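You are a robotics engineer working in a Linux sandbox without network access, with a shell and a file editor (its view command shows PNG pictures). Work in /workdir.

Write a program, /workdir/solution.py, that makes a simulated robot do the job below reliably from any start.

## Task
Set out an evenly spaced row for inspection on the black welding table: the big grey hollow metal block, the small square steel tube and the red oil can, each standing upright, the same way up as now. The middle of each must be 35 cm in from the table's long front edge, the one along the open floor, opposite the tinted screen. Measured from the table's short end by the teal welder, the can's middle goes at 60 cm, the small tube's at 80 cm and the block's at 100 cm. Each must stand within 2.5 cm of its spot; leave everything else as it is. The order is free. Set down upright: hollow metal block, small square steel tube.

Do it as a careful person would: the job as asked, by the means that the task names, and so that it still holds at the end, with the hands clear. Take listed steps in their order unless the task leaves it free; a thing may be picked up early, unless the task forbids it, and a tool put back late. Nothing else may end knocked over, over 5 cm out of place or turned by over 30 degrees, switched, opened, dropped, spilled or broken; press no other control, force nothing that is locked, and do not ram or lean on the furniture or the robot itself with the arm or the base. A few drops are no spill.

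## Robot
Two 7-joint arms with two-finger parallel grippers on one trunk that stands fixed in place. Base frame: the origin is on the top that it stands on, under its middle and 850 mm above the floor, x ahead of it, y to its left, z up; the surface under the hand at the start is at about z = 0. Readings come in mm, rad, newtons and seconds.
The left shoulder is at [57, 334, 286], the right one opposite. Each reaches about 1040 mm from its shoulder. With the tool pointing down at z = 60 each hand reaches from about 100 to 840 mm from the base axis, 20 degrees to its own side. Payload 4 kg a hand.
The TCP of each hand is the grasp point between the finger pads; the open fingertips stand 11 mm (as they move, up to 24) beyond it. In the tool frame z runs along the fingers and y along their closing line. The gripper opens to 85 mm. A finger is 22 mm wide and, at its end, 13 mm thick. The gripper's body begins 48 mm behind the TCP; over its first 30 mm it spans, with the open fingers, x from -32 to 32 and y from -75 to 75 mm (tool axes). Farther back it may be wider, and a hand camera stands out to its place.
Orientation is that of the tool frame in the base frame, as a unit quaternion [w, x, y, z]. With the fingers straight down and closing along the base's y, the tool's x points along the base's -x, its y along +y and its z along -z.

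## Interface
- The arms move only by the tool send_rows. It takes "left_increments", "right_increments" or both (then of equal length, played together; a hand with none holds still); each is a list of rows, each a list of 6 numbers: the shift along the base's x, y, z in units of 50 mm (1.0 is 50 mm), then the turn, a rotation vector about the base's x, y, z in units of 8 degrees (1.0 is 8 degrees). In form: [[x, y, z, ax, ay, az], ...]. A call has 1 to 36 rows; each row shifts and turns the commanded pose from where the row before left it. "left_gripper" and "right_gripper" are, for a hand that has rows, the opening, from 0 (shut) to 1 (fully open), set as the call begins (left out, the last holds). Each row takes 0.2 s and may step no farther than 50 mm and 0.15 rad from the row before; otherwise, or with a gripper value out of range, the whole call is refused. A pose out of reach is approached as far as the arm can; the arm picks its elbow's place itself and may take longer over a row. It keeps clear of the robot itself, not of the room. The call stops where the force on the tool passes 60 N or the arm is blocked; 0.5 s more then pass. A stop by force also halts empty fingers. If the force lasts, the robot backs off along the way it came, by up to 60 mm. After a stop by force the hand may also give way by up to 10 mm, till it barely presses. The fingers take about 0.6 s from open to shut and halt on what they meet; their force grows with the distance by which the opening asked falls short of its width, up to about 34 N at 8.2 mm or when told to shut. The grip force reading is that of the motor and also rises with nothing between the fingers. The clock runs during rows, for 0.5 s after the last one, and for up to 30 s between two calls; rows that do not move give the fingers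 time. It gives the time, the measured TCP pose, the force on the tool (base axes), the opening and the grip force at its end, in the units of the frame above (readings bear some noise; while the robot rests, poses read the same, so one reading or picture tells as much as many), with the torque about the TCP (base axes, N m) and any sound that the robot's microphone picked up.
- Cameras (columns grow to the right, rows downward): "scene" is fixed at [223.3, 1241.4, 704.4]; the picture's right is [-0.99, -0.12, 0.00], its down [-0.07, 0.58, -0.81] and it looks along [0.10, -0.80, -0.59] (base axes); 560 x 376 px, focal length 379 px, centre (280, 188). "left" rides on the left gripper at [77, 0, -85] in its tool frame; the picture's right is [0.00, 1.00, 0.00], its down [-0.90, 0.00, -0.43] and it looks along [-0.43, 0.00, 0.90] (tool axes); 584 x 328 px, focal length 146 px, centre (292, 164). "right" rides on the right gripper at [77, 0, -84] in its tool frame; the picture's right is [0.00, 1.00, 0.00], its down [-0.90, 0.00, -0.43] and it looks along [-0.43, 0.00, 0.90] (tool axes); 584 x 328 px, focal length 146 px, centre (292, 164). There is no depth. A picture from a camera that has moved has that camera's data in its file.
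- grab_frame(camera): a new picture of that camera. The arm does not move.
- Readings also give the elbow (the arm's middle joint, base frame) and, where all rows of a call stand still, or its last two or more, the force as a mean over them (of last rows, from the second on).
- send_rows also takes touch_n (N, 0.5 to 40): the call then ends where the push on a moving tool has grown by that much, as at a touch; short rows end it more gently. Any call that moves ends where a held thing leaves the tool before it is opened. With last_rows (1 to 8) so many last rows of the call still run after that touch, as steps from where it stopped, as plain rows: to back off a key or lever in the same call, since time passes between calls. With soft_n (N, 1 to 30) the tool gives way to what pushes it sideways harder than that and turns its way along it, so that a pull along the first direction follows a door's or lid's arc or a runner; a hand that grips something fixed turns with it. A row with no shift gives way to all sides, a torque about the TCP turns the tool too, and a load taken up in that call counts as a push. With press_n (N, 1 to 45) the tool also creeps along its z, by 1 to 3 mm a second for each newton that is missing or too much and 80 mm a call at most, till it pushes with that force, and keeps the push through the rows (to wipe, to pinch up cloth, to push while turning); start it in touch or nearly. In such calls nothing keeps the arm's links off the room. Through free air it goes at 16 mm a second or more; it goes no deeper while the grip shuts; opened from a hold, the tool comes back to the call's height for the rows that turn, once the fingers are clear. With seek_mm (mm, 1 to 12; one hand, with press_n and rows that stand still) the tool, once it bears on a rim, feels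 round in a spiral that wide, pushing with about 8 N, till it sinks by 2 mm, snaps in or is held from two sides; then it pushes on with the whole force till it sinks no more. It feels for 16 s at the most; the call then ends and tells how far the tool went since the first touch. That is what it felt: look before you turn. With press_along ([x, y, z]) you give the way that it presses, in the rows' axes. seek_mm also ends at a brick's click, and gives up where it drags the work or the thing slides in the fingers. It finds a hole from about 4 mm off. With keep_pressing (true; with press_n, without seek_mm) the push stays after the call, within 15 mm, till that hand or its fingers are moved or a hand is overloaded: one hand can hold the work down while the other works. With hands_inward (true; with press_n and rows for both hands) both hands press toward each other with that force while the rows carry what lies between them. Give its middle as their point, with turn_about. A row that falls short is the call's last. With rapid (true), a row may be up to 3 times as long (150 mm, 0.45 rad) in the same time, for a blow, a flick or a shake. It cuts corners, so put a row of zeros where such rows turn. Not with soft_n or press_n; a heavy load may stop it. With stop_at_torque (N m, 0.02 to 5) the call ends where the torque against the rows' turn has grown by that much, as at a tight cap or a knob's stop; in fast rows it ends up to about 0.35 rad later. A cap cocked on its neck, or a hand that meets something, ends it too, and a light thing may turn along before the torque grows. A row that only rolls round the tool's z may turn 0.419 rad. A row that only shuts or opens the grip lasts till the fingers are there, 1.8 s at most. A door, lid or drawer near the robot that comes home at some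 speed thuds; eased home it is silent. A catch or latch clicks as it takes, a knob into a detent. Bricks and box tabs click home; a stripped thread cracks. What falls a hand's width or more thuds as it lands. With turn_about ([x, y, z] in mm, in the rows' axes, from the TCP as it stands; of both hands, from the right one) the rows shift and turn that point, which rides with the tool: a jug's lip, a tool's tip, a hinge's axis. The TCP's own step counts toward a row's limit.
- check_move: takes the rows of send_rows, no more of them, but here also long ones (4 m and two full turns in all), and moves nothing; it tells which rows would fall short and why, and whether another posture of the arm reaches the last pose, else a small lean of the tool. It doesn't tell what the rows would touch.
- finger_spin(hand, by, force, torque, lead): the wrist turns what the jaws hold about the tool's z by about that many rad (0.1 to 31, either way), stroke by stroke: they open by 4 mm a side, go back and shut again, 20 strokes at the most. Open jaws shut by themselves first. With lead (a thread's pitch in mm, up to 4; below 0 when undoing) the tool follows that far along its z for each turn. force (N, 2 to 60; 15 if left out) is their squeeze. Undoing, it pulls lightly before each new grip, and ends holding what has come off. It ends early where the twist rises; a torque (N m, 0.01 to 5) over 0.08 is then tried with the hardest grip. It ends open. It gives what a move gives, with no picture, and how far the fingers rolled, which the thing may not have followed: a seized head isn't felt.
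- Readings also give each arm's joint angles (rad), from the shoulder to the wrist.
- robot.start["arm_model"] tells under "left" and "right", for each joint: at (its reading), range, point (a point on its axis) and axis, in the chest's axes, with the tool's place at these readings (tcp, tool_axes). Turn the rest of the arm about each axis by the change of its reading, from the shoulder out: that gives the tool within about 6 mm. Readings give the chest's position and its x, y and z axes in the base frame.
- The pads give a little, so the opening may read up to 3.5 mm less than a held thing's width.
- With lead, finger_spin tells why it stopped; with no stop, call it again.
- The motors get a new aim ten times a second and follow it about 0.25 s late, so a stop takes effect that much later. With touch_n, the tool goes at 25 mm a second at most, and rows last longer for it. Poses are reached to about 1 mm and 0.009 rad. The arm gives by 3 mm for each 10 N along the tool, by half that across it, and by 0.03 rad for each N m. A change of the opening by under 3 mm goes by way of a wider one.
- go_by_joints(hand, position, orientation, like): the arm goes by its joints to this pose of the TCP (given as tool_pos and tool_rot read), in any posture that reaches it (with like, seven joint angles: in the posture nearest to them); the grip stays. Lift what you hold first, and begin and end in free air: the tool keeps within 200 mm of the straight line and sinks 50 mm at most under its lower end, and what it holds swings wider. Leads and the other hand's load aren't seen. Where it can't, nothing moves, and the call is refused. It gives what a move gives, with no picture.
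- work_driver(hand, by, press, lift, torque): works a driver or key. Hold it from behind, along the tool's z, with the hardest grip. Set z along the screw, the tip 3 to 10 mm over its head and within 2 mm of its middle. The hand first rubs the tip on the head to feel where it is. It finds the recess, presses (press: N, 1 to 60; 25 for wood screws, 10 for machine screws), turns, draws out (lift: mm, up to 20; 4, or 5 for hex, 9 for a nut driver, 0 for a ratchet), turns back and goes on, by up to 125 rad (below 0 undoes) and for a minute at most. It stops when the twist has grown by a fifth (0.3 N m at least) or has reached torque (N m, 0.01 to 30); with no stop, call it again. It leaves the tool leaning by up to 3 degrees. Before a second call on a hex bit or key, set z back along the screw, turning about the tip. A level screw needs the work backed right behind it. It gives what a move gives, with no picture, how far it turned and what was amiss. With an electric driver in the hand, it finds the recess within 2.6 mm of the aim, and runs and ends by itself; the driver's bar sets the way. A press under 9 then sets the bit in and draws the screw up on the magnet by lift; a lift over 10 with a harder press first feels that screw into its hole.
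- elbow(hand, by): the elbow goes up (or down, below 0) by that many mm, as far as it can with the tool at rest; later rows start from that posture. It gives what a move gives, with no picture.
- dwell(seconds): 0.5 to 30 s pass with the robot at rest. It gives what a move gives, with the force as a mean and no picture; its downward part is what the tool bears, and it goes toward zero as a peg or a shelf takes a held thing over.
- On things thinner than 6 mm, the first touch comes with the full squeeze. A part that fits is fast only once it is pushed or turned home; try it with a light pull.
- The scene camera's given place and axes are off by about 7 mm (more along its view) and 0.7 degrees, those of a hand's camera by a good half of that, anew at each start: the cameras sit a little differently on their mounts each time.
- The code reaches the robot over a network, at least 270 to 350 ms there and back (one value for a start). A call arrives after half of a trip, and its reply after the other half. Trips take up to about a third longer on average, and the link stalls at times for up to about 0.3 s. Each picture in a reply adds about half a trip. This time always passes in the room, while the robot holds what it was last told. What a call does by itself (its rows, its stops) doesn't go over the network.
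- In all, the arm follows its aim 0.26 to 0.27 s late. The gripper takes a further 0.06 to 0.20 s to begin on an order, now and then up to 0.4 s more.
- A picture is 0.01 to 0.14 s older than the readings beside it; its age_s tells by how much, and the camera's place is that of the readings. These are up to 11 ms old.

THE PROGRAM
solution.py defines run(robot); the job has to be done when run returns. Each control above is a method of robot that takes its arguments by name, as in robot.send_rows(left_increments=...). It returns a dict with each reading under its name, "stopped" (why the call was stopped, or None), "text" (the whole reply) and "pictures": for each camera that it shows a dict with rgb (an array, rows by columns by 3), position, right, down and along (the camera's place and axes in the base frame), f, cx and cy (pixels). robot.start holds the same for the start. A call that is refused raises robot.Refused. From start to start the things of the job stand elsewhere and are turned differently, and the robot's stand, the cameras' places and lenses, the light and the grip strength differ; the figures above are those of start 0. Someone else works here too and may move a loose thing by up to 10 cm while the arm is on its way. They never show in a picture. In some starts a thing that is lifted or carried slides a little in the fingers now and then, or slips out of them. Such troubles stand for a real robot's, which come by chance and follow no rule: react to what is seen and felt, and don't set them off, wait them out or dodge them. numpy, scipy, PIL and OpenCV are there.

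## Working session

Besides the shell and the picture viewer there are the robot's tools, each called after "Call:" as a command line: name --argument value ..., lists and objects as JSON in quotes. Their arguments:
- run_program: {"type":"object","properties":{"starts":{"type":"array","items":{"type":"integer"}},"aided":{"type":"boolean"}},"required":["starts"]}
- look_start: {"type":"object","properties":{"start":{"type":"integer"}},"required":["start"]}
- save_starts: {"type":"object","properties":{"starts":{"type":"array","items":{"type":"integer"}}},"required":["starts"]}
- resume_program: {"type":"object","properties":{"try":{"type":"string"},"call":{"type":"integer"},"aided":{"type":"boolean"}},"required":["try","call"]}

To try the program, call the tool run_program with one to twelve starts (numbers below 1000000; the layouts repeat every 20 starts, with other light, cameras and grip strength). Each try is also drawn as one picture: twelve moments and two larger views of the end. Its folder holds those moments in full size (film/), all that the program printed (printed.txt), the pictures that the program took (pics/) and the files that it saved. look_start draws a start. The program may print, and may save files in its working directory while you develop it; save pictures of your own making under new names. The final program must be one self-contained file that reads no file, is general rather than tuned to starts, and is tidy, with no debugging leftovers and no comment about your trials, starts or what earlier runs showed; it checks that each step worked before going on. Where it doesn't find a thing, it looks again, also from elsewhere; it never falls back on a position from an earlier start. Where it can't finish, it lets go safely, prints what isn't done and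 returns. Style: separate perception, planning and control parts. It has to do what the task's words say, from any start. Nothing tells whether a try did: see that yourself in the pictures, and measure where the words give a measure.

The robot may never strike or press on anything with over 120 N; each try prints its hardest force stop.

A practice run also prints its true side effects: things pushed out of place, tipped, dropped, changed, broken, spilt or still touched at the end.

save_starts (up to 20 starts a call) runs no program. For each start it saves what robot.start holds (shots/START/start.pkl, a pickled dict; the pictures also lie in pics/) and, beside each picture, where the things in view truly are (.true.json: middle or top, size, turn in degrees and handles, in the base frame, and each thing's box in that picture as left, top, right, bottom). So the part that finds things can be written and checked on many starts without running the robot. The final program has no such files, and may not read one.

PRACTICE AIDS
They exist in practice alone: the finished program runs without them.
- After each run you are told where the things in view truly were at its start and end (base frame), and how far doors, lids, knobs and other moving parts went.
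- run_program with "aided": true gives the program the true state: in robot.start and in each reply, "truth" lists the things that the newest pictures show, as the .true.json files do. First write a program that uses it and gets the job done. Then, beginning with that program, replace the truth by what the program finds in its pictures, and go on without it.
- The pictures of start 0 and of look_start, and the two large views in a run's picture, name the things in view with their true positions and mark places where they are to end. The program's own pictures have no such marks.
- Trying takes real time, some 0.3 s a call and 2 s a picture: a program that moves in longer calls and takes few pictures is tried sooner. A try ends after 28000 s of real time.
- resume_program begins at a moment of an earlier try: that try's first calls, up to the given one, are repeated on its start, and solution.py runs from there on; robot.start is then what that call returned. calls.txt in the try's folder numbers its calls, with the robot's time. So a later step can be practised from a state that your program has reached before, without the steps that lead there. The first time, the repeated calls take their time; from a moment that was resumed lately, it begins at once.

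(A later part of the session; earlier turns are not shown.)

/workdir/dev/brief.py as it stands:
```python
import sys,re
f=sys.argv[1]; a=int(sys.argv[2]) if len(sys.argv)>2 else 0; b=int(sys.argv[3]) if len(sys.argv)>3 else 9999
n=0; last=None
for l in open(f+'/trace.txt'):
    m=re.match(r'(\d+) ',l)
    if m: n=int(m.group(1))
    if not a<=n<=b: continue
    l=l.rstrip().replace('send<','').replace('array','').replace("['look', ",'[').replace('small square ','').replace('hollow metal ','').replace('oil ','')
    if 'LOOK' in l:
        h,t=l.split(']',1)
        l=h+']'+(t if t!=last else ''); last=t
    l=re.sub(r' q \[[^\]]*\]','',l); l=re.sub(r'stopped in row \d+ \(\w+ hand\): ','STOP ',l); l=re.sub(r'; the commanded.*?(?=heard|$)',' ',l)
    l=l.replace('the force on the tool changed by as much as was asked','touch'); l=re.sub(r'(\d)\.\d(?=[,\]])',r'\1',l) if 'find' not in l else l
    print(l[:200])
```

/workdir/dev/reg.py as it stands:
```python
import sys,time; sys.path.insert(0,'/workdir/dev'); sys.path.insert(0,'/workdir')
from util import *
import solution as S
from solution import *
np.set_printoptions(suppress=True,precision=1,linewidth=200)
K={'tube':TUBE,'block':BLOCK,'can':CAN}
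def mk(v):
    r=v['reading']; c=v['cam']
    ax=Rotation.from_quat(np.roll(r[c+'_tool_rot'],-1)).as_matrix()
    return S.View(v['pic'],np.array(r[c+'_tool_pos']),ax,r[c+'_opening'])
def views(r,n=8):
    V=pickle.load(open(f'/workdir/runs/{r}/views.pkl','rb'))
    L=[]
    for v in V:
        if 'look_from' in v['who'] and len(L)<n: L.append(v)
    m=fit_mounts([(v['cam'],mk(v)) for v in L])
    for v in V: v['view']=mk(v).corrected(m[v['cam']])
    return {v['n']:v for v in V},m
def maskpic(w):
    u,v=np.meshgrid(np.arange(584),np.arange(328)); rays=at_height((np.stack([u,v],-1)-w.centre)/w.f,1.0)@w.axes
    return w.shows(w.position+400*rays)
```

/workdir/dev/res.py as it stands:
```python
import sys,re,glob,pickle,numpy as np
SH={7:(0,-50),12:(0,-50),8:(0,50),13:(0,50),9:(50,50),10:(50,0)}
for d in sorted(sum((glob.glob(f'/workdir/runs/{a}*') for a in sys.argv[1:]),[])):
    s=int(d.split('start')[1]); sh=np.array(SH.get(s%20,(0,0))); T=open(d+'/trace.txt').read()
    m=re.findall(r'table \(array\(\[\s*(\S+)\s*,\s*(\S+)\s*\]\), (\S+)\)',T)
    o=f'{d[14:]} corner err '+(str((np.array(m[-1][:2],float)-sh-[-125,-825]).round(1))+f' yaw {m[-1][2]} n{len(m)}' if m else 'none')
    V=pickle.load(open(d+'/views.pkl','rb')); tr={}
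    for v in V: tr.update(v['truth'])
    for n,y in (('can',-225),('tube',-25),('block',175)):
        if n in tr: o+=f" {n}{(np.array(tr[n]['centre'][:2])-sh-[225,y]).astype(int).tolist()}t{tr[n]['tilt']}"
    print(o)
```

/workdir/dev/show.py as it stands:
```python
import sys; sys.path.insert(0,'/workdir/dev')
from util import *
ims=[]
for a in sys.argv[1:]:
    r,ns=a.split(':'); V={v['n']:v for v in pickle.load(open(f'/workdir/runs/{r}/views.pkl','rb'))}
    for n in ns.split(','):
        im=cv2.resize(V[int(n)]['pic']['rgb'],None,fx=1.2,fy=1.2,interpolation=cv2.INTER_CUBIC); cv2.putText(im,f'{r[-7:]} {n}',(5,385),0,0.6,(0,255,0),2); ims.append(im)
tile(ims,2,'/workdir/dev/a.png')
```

Call:
run_program --starts '[41,52,22,27,29,30]' --aided true

```text
start 41: the program ran to its end; ended at 273 s after 124 calls; force stops 0; side effects: none; picture: runs/009_start41/film.png
truly, at the start (base frame, mm): hollow metal block middle [543.0, 241.0, 56.0], turned -90.0 degrees; welding table middle top [250.0, 360.0, 0.0], turned -90.0 degrees; small square tube middle [226.0, 85.0, 30.0], turned 71.0 degrees; penetrating oil can middle [389.0, -79.0, 81.0], turned -1.0 degrees; welding table tool side top [520.0, -440.0, 0.0], turned -90.0 degrees; lid middle [389.0, -79.0, 153.0], turned -1.0 degrees; steel base plate middle [544.0, 242.0, 4.0], turned -90.0 degrees; knurled fixture pin middle [500.0, 350.0, 9.0], turned -19.0 degrees; flat fixture stop middle [500.0, 377.0, 6.0], turned -90.0 degrees; gas nozzle middle [463.0, -178.0, 27.0], turned -30.0 degrees; knurled fixture pin middle [600.0, 350.0, 9.0], turned 18.0 degrees; knurled fixture pin middle [500.0, 400.0, 9.0], turned -90.0 degrees; knurled fixture pin middle [650.0, 250.0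, 9.0], turned -16.0 degrees; knurled fixture pin middle [650.0, 200.0, 9.0], turned 55.0 degrees; flat fixture stop middle [650.0, 227.0, 6.0], turned -90.0 degrees; flat fixture stop middle [600.0, 377.0, 6.0], turned -90.0 degrees
truly, at the end (base frame, mm): hollow metal block middle [227.0, 176.0, 48.0], turned -90.0 degrees; welding table middle top [250.0, 360.0, 0.0], turned -90.0 degrees; small square tube middle [225.0, -24.0, 30.0], turned 90.0 degrees; penetrating oil can middle [226.0, -224.0, 81.0], turned 0.0 degrees; welding table tool side top [520.0, -440.0, 0.0], turned -90.0 degrees; lid middle [226.0, -224.0, 153.0], turned 0.0 degrees; torch trigger middle [389.0, -485.0, 53.0], slid to -0.0 (shut 0.0, open 3.0); wire brush middle [210.0, -600.0, 20.0], turned -85.0 degrees; welding torch middle [499.0, -383.0, 27.0], turned -30.0 degrees; gas nozzle middle [463.0, -178.0, 27.0], turned -30.0 degrees
truly, parts that move: torch trigger slides from 0 (shut) to 3 (open) mm: -0 at the start, -0 to -0 on the way, -0 at the end; anti-spatter spray bottle trigger turns from 0 (shut) to 20 (open) degrees: -0 at the start, -0 to -0 on the way, -0 at the end
Looking again: the left arm was stopped: stopped in row 9 (left hand): the held thing left the tool; the commanded pose is now the measured one.
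Looking again: the left arm was stopped: stopped in row 8 (left hand): the held thing left the tool; the commanded pose is now the measured one.
Done: the oil can stands 2 mm from its spot.
Done: the small square tube stands 2 mm from its spot.
Done: the hollow metal block stands 3 mm from its spot.

start 52: the program ran to its end; ended at 228 s after 92 calls; force stops 0; side effects: none; picture: runs/009_start52/film.png
truly, at the start (base frame, mm): hollow metal block middle [543.0, 191.0, 56.0], turned -90.0 degrees; welding table middle top [250.0, 310.0, 0.0], turned -90.0 degrees; small square tube middle [365.0, -117.0, 30.0], turned 180.0 degrees; penetrating oil can middle [168.0, -137.0, 81.0], turned -89.0 degrees; welding table tool side top [520.0, -490.0, 0.0], turned -90.0 degrees; steel base plate middle [544.0, 192.0, 4.0], turned -90.0 degrees; knurled fixture pin middle [500.0, 300.0, 9.0], turned -19.0 degrees; knurled fixture pin middle [650.0, 150.0, 9.0], turned 55.0 degrees; gas nozzle middle [463.0, -228.0, 27.0], turned -30.0 degrees; flat fixture stop middle [500.0, 327.0, 6.0], turned -90.0 degrees; knurled fixture pin middle [650.0, 200.0, 9.0], turned -16.0 degrees; flat fixture stop middle [650.0, 177.0, 6.0], turned -90.0 degrees; knurled fixture pin middle [500.0, 350.0, 9.0], turned -90.0 degrees; knurled fixture pin middle [600.0, 300.0, 9.0], turned 18.0 degrees; flat fixture stop middle [600.0, 327.0, 6.0], turned -90.0 degrees; knurled fixture pin middle [600.0, 350.0, 9.0], turned -53.0 degrees
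truly, at the end (base frame, mm): hollow metal block middle [223.0, 128.0, 48.0], turned -90.0 degrees; welding table middle top [250.0, 310.0, 0.0], turned -90.0 degrees; small square tube middle [222.0, -76.0, 30.0], turned 180.0 degrees; penetrating oil can middle [224.0, -279.0, 81.0], turned -60.0 degrees; welding table tool side top [520.0, -490.0, 0.0], turned -90.0 degrees; lid middle [224.0, -279.0, 153.0], turned -60.0 degrees; torch trigger middle [389.0, -535.0, 53.0], slid to -0.0 (shut 0.0, open 3.0); welding torch middle [499.0, -433.0, 27.0], turned -30.0 degrees; wire brush middle [210.0, -650.0, 20.0], turned -85.0 degrees; gas nozzle middle [463.0, -228.0, 27.0], turned -30.0 degrees
truly, parts that move: torch trigger slides from 0 (shut) to 3 (open) mm: -0 at the start, -0 to -0 on the way, -0 at the end; anti-spatter spray bottle trigger turns from 0 (shut) to 20 (open) degrees: -0 at the start, -0 to -0 on the way, -0 at the end
Done: the oil can stands 6 mm from its spot.
Done: the small square tube stands 4 mm from its spot.
Done: the hollow metal block stands 2 mm from its spot.

start 22: the program ran to its end; ended at 213 s after 89 calls; force stops 0; side effects: none; picture: runs/009_start22/film.png
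truly, at the start (base frame, mm): hollow metal block middle [543.0, 241.0, 56.0], turned -90.0 degrees; welding table middle top [250.0, 360.0, 0.0], turned -90.0 degrees; small square tube middle [342.0, 55.0, 30.0], turned -173.0 degrees; penetrating oil can middle [337.0, -77.0, 81.0], turned 85.0 degrees; welding table tool side top [520.0, -440.0, 0.0], turned -90.0 degrees; lid middle [337.0, -77.0, 153.0], turned 85.0 degrees; gas nozzle middle [463.0, -178.0, 27.0], turned -30.0 degrees; knurled fixture pin middle [600.0, 350.0, 9.0], turned 18.0 degrees; knurled fixture pin middle [500.0, 350.0, 9.0], turned -19.0 degrees; knurled fixture pin middle [600.0, 400.0, 9.0], turned -53.0 degrees; knurled fixture pin middle [500.0, 400.0, 9.0], turned -90.0 degrees; flat fixture stop middle [600.0, 377.0, 6.0], turned -90.0 degrees; flat fixture stop middle [500.0, 377.0, 6.0], turned -90.0 degrees; steel base plate middle [544.0, 242.0, 4.0], turned -90.0 degrees; knurled fixture pin middle [650.0, 250.0, 9.0], turned -16.0 degrees; flat fixture stop middle [650.0, 227.0, 6.0], turned -90.0 degrees
truly, at the end (base frame, mm): hollow metal block middle [223.0, 175.0, 48.0], turned -90.0 degrees; welding table middle top [250.0, 360.0, 0.0], turned -90.0 degrees; small square tube middle [225.0, -23.0, 30.0], turned -180.0 degrees; penetrating oil can middle [223.0, -221.0, 81.0], turned 56.0 degrees; welding table tool side top [520.0, -440.0, 0.0], turned -90.0 degrees; lid middle [223.0, -221.0, 153.0], turned 56.0 degrees; torch trigger middle [389.0, -485.0, 53.0], slid to -0.0 (shut 0.0, open 3.0); wire brush middle [210.0, -600.0, 20.0], turned -85.0 degrees; welding torch middle [499.0, -383.0, 27.0], turned -30.0 degrees; gas nozzle middle [463.0,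 -178.0, 27.0], turned -30.0 degrees
truly, parts that move: torch trigger slides from 0 (shut) to 3 (open) mm: -0 at the start, -0 to -0 on the way, -0 at the end
Done: the oil can stands 4 mm from its spot.
Done: the small square tube stands 1 mm from its spot.
Done: the hollow metal block stands 2 mm from its spot.

start 27: the program ran to its end; ended at 229 s after 96 calls; force stops 0; side effects: none; picture: runs/009_start27/film.png
truly, at the start (base frame, mm): hollow metal block middle [543.0, 191.0, 56.0], turned -90.0 degrees; welding table middle top [250.0, 310.0, 0.0], turned -90.0 degrees; small square tube middle [336.0, 9.0, 30.0], turned 112.0 degrees; penetrating oil can middle [363.0, -131.0, 81.0], turned -91.0 degrees; welding table tool side top [520.0, -490.0, 0.0], turned -90.0 degrees; lid middle [363.0, -131.0, 153.0], turned -91.0 degrees; gas nozzle middle [463.0, -228.0, 27.0], turned -30.0 degrees; knurled fixture pin middle [500.0, 300.0, 9.0], turned -19.0 degrees; steel base plate middle [544.0, 192.0, 4.0], turned -90.0 degrees; flat fixture stop middle [500.0, 327.0, 6.0], turned -90.0 degrees; knurled fixture pin middle [500.0, 350.0, 9.0], turned -90.0 degrees; knurled fixture pin middle [600.0, 300.0, 9.0], turned 18.0 degrees; welding torch middle [499.0, -433.0, 27.0], turned -30.0 degrees; flat fixture stop middle [657.0, -192.0, 6.0], turned -84.0 degrees; knurled fixture pin middle [650.0, 200.0, 9.0], turned -16.0 degrees; knurled fixture pin middle [650.0, 150.0, 9.0], turned 55.0 degrees
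truly, at the end (base frame, mm): hollow metal block middle [224.0, 123.0, 48.0], turned -90.0 degrees; welding table middle top [250.0, 310.0, 0.0], turned -90.0 degrees; small square tube middle [224.0, -73.0, 30.0], turned 90.0 degrees; penetrating oil can middle [224.0, -276.0, 81.0], turned -106.0 degrees; welding table tool side top [520.0, -490.0, 0.0], turned -90.0 degrees; lid middle [224.0, -276.0, 153.0], turned -106.0 degrees; torch trigger middle [389.0, -535.0, 53.0], slid to -0.0 (shut 0.0, open 3.0); welding torch middle [499.0, -433.0, 27.0], turned -30.0 degrees; wire brush middle [210.0, -650.0, 20.0], turned -85.0 degrees; gas nozzle middle [463.0, -228.0, 27.0], turned -30.0 degrees
truly, parts that move: torch trigger slides from 0 (shut) to 3 (open) mm: -0 at the start, -0 to -0 on the way, -0 at the end; anti-spatter spray bottle trigger turns from 0 (shut) to 20 (open) degrees: -0 at the start, -0 to -0 on the way, -0 at the end
Looking again: the small square tube has been moved.
Done: the oil can stands 3 mm from its spot.
Done: the small square tube stands 3 mm from its spot.
Done: the hollow metal block stands 3 mm from its spot.

start 29: the program ran to its end; ended at 252 s after 116 calls; force stops 0; side effects: none; picture: runs/009_start29/film.png
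truly, at the start (base frame, mm): hollow metal block middle [592.0, 291.0, 56.0], turned -90.0 degrees; welding table middle top [300.0, 410.0, 0.0], turned -90.0 degrees; small square tube middle [402.0, 71.0, 30.0], turned -91.0 degrees; penetrating oil can middle [380.0, -60.0, 81.0], turned -90.0 degrees; welding table tool side top [570.0, -390.0, 0.0], turned -90.0 degrees; lid middle [380.0, -60.0, 153.0], turned -90.0 degrees; gas nozzle middle [513.0, -128.0, 27.0], turned -30.0 degrees; knurled fixture pin middle [550.0, 400.0, 9.0], turned -19.0 degrees; steel base plate middle [594.0, 292.0, 4.0], turned -90.0 degrees; flat fixture stop middle [550.0, 428.0, 6.0], turned -90.0 degrees; knurled fixture pin middle [550.0, 450.0, 9.0], turned -90.0 degrees; knurled fixture pin middle [650.0, 400.0, 9.0], turned 18.0 degrees; knurled fixture pin middle [700.0, 300.0, 9.0], turned -16.0 degrees; knurled fixture pin middle [700.0, 250.0, 9.0], turned 55.0 degrees; welding torch middle [549.0, -333.0, 27.0], turned -30.0 degrees; flat fixture stop middle [650.0, 428.0, 6.0], turned -90.0 degrees
truly, at the end (base frame, mm): hollow metal block middle [276.0, 226.0, 48.0], turned -90.0 degrees; welding table middle top [300.0, 410.0, 0.0], turned -90.0 degrees; small square tube middle [277.0, 26.0, 30.0], turned -90.0 degrees; penetrating oil can middle [278.0, -174.0, 81.0], turned -105.0 degrees; welding table tool side top [570.0, -390.0, 0.0], turned -90.0 degrees; lid middle [278.0, -174.0, 153.0], turned -105.0 degrees; wire brush middle [260.0, -550.0, 20.0], turned -85.0 degrees; torch trigger middle [439.0, -435.0, 53.0], slid to -0.0 (shut 0.0, open 3.0); gas nozzle middle [513.0, -128.0, 27.0], turned -30.0 degrees; welding torch middle [549.0,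 -333.0, 27.0], turned -30.0 degrees
truly, parts that move: torch trigger slides from 0 (shut) to 3 (open) mm: -0 at the start, -0 to -0 on the way, -0 at the end; anti-spatter spray bottle trigger turns from 0 (shut) to 20 (open) degrees: -0 at the start, -0 to -0 on the way, -0 at the end
Looking again: the small square tube slipped out.
Looking again: the hollow metal block slipped out.
Done: the oil can stands 2 mm from its spot.
Done: the small square tube stands 1 mm from its spot.
Done: the hollow metal block stands 1 mm from its spot.

start 30: the program ran to its end; ended at 212 s after 88 calls; force stops 0; side effects: none; picture: runs/009_start30/film.png
truly, at the start (base frame, mm): hollow metal block middle [593.0, 241.0, 56.0], turned -90.0 degrees; welding table middle top [300.0, 360.0, 0.0], turned -90.0 degrees; small square tube middle [373.0, 120.0, 30.0], turned 126.0 degrees; penetrating oil can middle [380.0, -110.0, 81.0], turned -90.0 degrees; welding table tool side top [570.0, -440.0, 0.0], turned -90.0 degrees; lid middle [380.0, -110.0, 153.0], turned -90.0 degrees; gas nozzle middle [513.0, -178.0, 27.0], turned -30.0 degrees; knurled fixture pin middle [550.0, 350.0, 9.0], turned -19.0 degrees; steel base plate middle [594.0, 242.0, 4.0], turned -90.0 degrees; flat fixture stop middle [550.0, 377.0, 6.0], turned -90.0 degrees; knurled fixture pin middle [550.0, 400.0, 9.0], turned -90.0 degrees; knurled fixture pin middle [650.0, 350.0, 9.0], turned 18.0 degrees; flat fixture stop middle [650.0, 377.0, 6.0], turned -90.0 degrees; knurled fixture pin middle [650.0, 400.0, 9.0], turned -53.0 degrees; knurled fixture pin middle [700.0, 250.0, 9.0], turned -16.0 degrees; knurled fixture pin middle [700.0, 200.0, 9.0], turned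 55.0 degrees
truly, at the end (base frame, mm): hollow metal block middle [275.0, 177.0, 48.0], turned -90.0 degrees; welding table middle top [300.0, 360.0, 0.0], turned -90.0 degrees; small square tube middle [276.0, -25.0, 30.0], turned 90.0 degrees; penetrating oil can middle [274.0, -226.0, 81.0], turned -107.0 degrees; welding table tool side top [570.0, -440.0, 0.0], turned -90.0 degrees; lid middle [274.0, -226.0, 153.0], turned -107.0 degrees; torch trigger middle [439.0, -485.0, 53.0], slid to -0.0 (shut 0.0, open 3.0); wire brush middle [260.0, -600.0, 20.0], turned -85.0 degrees; gas nozzle middle [513.0, -178.0, 27.0], turned -30.0 degrees; welding torch middle [549.0, -383.0, 27.0], turned -30.0 degrees
truly, parts that move: torch trigger slides from 0 (shut) to 3 (open) mm: -0 at the start, -0 to -0 on the way, -0 at the end; anti-spatter spray bottle trigger turns from 0 (shut) to 20 (open) degrees: -0 at the start, -0 to -0 on the way, -0 at the end
Done: the oil can stands 3 mm from its spot.
Done: the small square tube stands 1 mm from its spot.
Done: the hollow metal block stands 1 mm from its spot.
```

```bash
cd /workdir; python3 dev/res.py 009; grep -h mounts runs/009*/trace.txt; for s in 41 29; do echo == $s; python3 dev/brief.py runs/009_start$s 22 200 | grep -B4 -A7 "left the tool\|slipped" | grep -v "^--" | cut -c1-170 | head -60; done
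```

```text
009_start22 corner err [1.  2.5] yaw 0.1 n1 can[-2, 4]t0 tube[0, 2]t0 block[-2, 0]t0
009_start27 corner err [-1.3 -0.5] yaw -0.03 n1 can[-1, -1]t0 tube[-1, 2]t0 block[-1, -2]t0
009_start29 corner err [ 4.3 -0.3] yaw 0.21 n1 can[3, 1]t0 tube[2, 1]t0 block[1, 1]t0
009_start30 corner err [0.4 0.6] yaw -0.01 n1 can[-1, -1]t0 tube[1, 0]t0 block[0, 2]t0
009_start41 corner err [2.6 2. ] yaw 0.11 n1 can[1, 1]t0 tube[0, 1]t0 block[2, 1]t0
009_start52 corner err [0.7 1.3] yaw 0.18 n1 can[-1, -4]t0 tube[-3, -1]t0 block[-2, 3]t0
     mounts {'left': array([-4.4,  2. , -2.4, -0.1,  0.1, -0.1]), 'right': array([-0.6,  0.8, -4.3,  0.3,  0.4,  0. ])}
     mounts {'left': array([2. , 0.2, 0.4, 0.2, 0.4, 0.1]), 'right': array([-2.4,  1.1,  2.6,  0.1, -0.1,  0.1])}
     mounts {'left': array([-1. ,  1.2, -1.2,  0.3, -0.4, -0.2]), 'right': array([ 2.7, -3.6, -7.1, -0.7, -0.1, -0. ])}
     mounts {'left': array([ 1.6, -0.6,  1.3,  0.3, -0.6, -0.3]), 'right': array([2. , 0.1, 5.7, 0. , 0.4, 0. ])}
     mounts {'left': array([-0.3,  1.7, -0.8,  0.1,  0.1,  0.1]), 'right': array([ 0.3,  1.7,  3.1, -0.1,  0.3, -0. ])}
     mounts {'left': array([ 2.8, -3.4, -0.6, -0.3,  0.5, -0.2]), 'right': array([-0.8, -1.8, -2.4, -0.1,  0. ,  0.1])}
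== 41
     find tube 130 (([226.5,  84.2]), 61.6, -18.7, 0.24)
34 82.0 l lower<feel_down [226, 83, 41] y72 l10 op 64.5 0.0 Fz 1.4
35 83.5 l grip<transfer [226, 83, 41] y72 l10 op 40.1 27.0 Fz -0.1
36 85.5 l move<carry [227, 84, 86] y72 l10 op 40.1 27.2 Fz -2.0
37 88.2 l move<carry [225, -18, 85] y89 l10 op 27.2 0.0 Fz -0.1 STOP the held thing left the tool 
38 89.6 l grip<open_to [225, -17, 84] y89 l10 op 64.7 0.0 Fz -0.3
39 92.4 l move<rise [225, -19, 239] y89 l10 op 64.7 0.1 Fz -0.1
40 93.8 l grip<open_to [225, -19, 239] y89 l10 op 85.2 0.1 Fz 0.2
41 LOOK left ['transfer'] block[543, 241, 56]y-90t0 tube[226, 51, 30]y100t0 can[389, -79, 81]y-1t0
     find tube 150 (([226.7,  50.5]), 62.1, 10.1, 0.3)
##### Looking again: the left arm was stopped: STOP the held thing left the tool 
42 CHECK every row is in reach
43 103.7 l move<travel [542, 242, 239] y90 l20 op 85.2 0.1 Fz -0.5
44 105.7 l move<travel [545, 239, 181] y90 l20 op 85.2 0.1 Fz 0.2
45 LOOK left ['approach']
     find block 130 (([543.1, 241.1]), 106.0, -0.1, 0.24)
46 109.1 l move<approach [542, 240, 138] y90 l20 op 85.2 0.1 Fz -0.4
47 LOOK left ['approach']
     find tube 130 (([227. ,  50.5]), 61.1, 10.1, 0.19)
92 212.0 l lower<feel_down [227, 51, 40] y100 l10 op 64.6 0.0 Fz -0.3
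93 213.9 l grip<transfer [227, 51, 40] y100 l10 op 39.7 26.9 Fz -0.5
94 215.9 l move<carry [227, 52, 85] y100 l10 op 39.7 27.1 Fz -2.3
95 218.6 l move<carry [225, -22, 83] y90 l10 op 26.9 0.0 Fz -0.5 STOP the held thing left the tool 
96 220.0 l grip<open_to [225, -22, 83] y90 l10 op 64.1 0.1 Fz -0.1
97 222.8 l move<rise [225, -23, 240] y91 l10 op 64.1 0.0 Fz 1.6
98 224.3 l grip<open_to [225, -23, 240] y91 l10 op 85.4 0.0 Fz -0.9
99 LOOK left ['transfer'] block[227, 176, 48]y-90t0 tube[220, 26, 30]y98t0 can[226, -224, 81]y0t0
     find tube 150 (([220.4,  26.7]), 60.4, 8.1, 0.35)
##### Looking again: the left arm was stopped: STOP the held thing left the tool 
100 CHECK every row is in reach
101 228.2 l grip<open_to [225, -23, 240] y91 l10 op 64.6 0.1 Fz 0.5
102 230.0 l move<travel [220, 28, 239] y98 l10 op 64.6 0.0 Fz 0.4
103 232.4 l move<travel [221, 26, 134] y98 l10 op 64.6 0.0 Fz 0.1
104 LOOK left ['approach']
     find block 120 (([227.7, 175.1]), 98.3, -0.4, 0.16)
     find tube 130 (([220.4,  27.4]), 58.9, 8.1, 0.36)
== 29
58 145.0 l move<rise [400, 71, 239] y88 l0 op 63.8 0.1 Fz 0.7
59 146.4 l grip<open_to [401, 71, 239] y88 l0 op 84.7 0.1 Fz 0.8
60 LOOK left ['transfer'] block[592, 291, 56]y-90t0 tube[402, 72, 30]y-92t0 can[278, -174, 81]y-105t0
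     find tube 150 (([400.8,  71.6]), 58.3, -1.8, 0.36)
##### Looking again: the tube slipped out.
61 CHECK every row is in reach
62 150.3 l grip<open_to [401, 71, 239] y88 l0 op 63.8 0.0 Fz -0.3
63 151.9 l move<travel [401, 70, 239] y88 l0 op 63.8 0.0 Fz -0.1
64 154.5 l move<travel [400, 71, 133] y88 l-0 op 63.8 0.0 Fz 0.7
65 LOOK left ['approach']
     find tube 130 (([400.8,  70.9]), 60.5, -1.6, 0.39)
66 157.6 l move<approach [400, 71, 93] y88 l0 op 63.8 0.0 Fz 0.1
91 203.9 l grip<open_to [592, 291, 128] y-180 l10 op 85.5 0.1 Fz 0.3
92 206.3 l move<rise [591, 290, 240] y-180 l10 op 85.5 0.0 Fz 0.4
93 LOOK left ['transfer'] block[592, 290, 56]y-90t0 tube[277, 26, 30]y-90t0 can[278, -174, 81]y-105t0
     find block 150 (([591.4, 289.9]), 106.0, 0.5, 0.16)
##### Looking again: the block slipped out.
94 CHECK every row is in reach
95 210.4 l move<travel [591, 290, 240] y-180 l10 op 85.5 0.2 Fz -0.3
96 212.4 l move<travel [591, 290, 179] y-180 l10 op 85.5 0.0 Fz -1.7
97 LOOK left ['approach']
     find block 130 (([591.2, 290. ]), 105.4, 0.6, 0.17)
98 215.9 l move<approach [590, 290, 137] y-180 l10 op 85.5 0.1 Fz 0.9
99 LOOK left ['approach']
```

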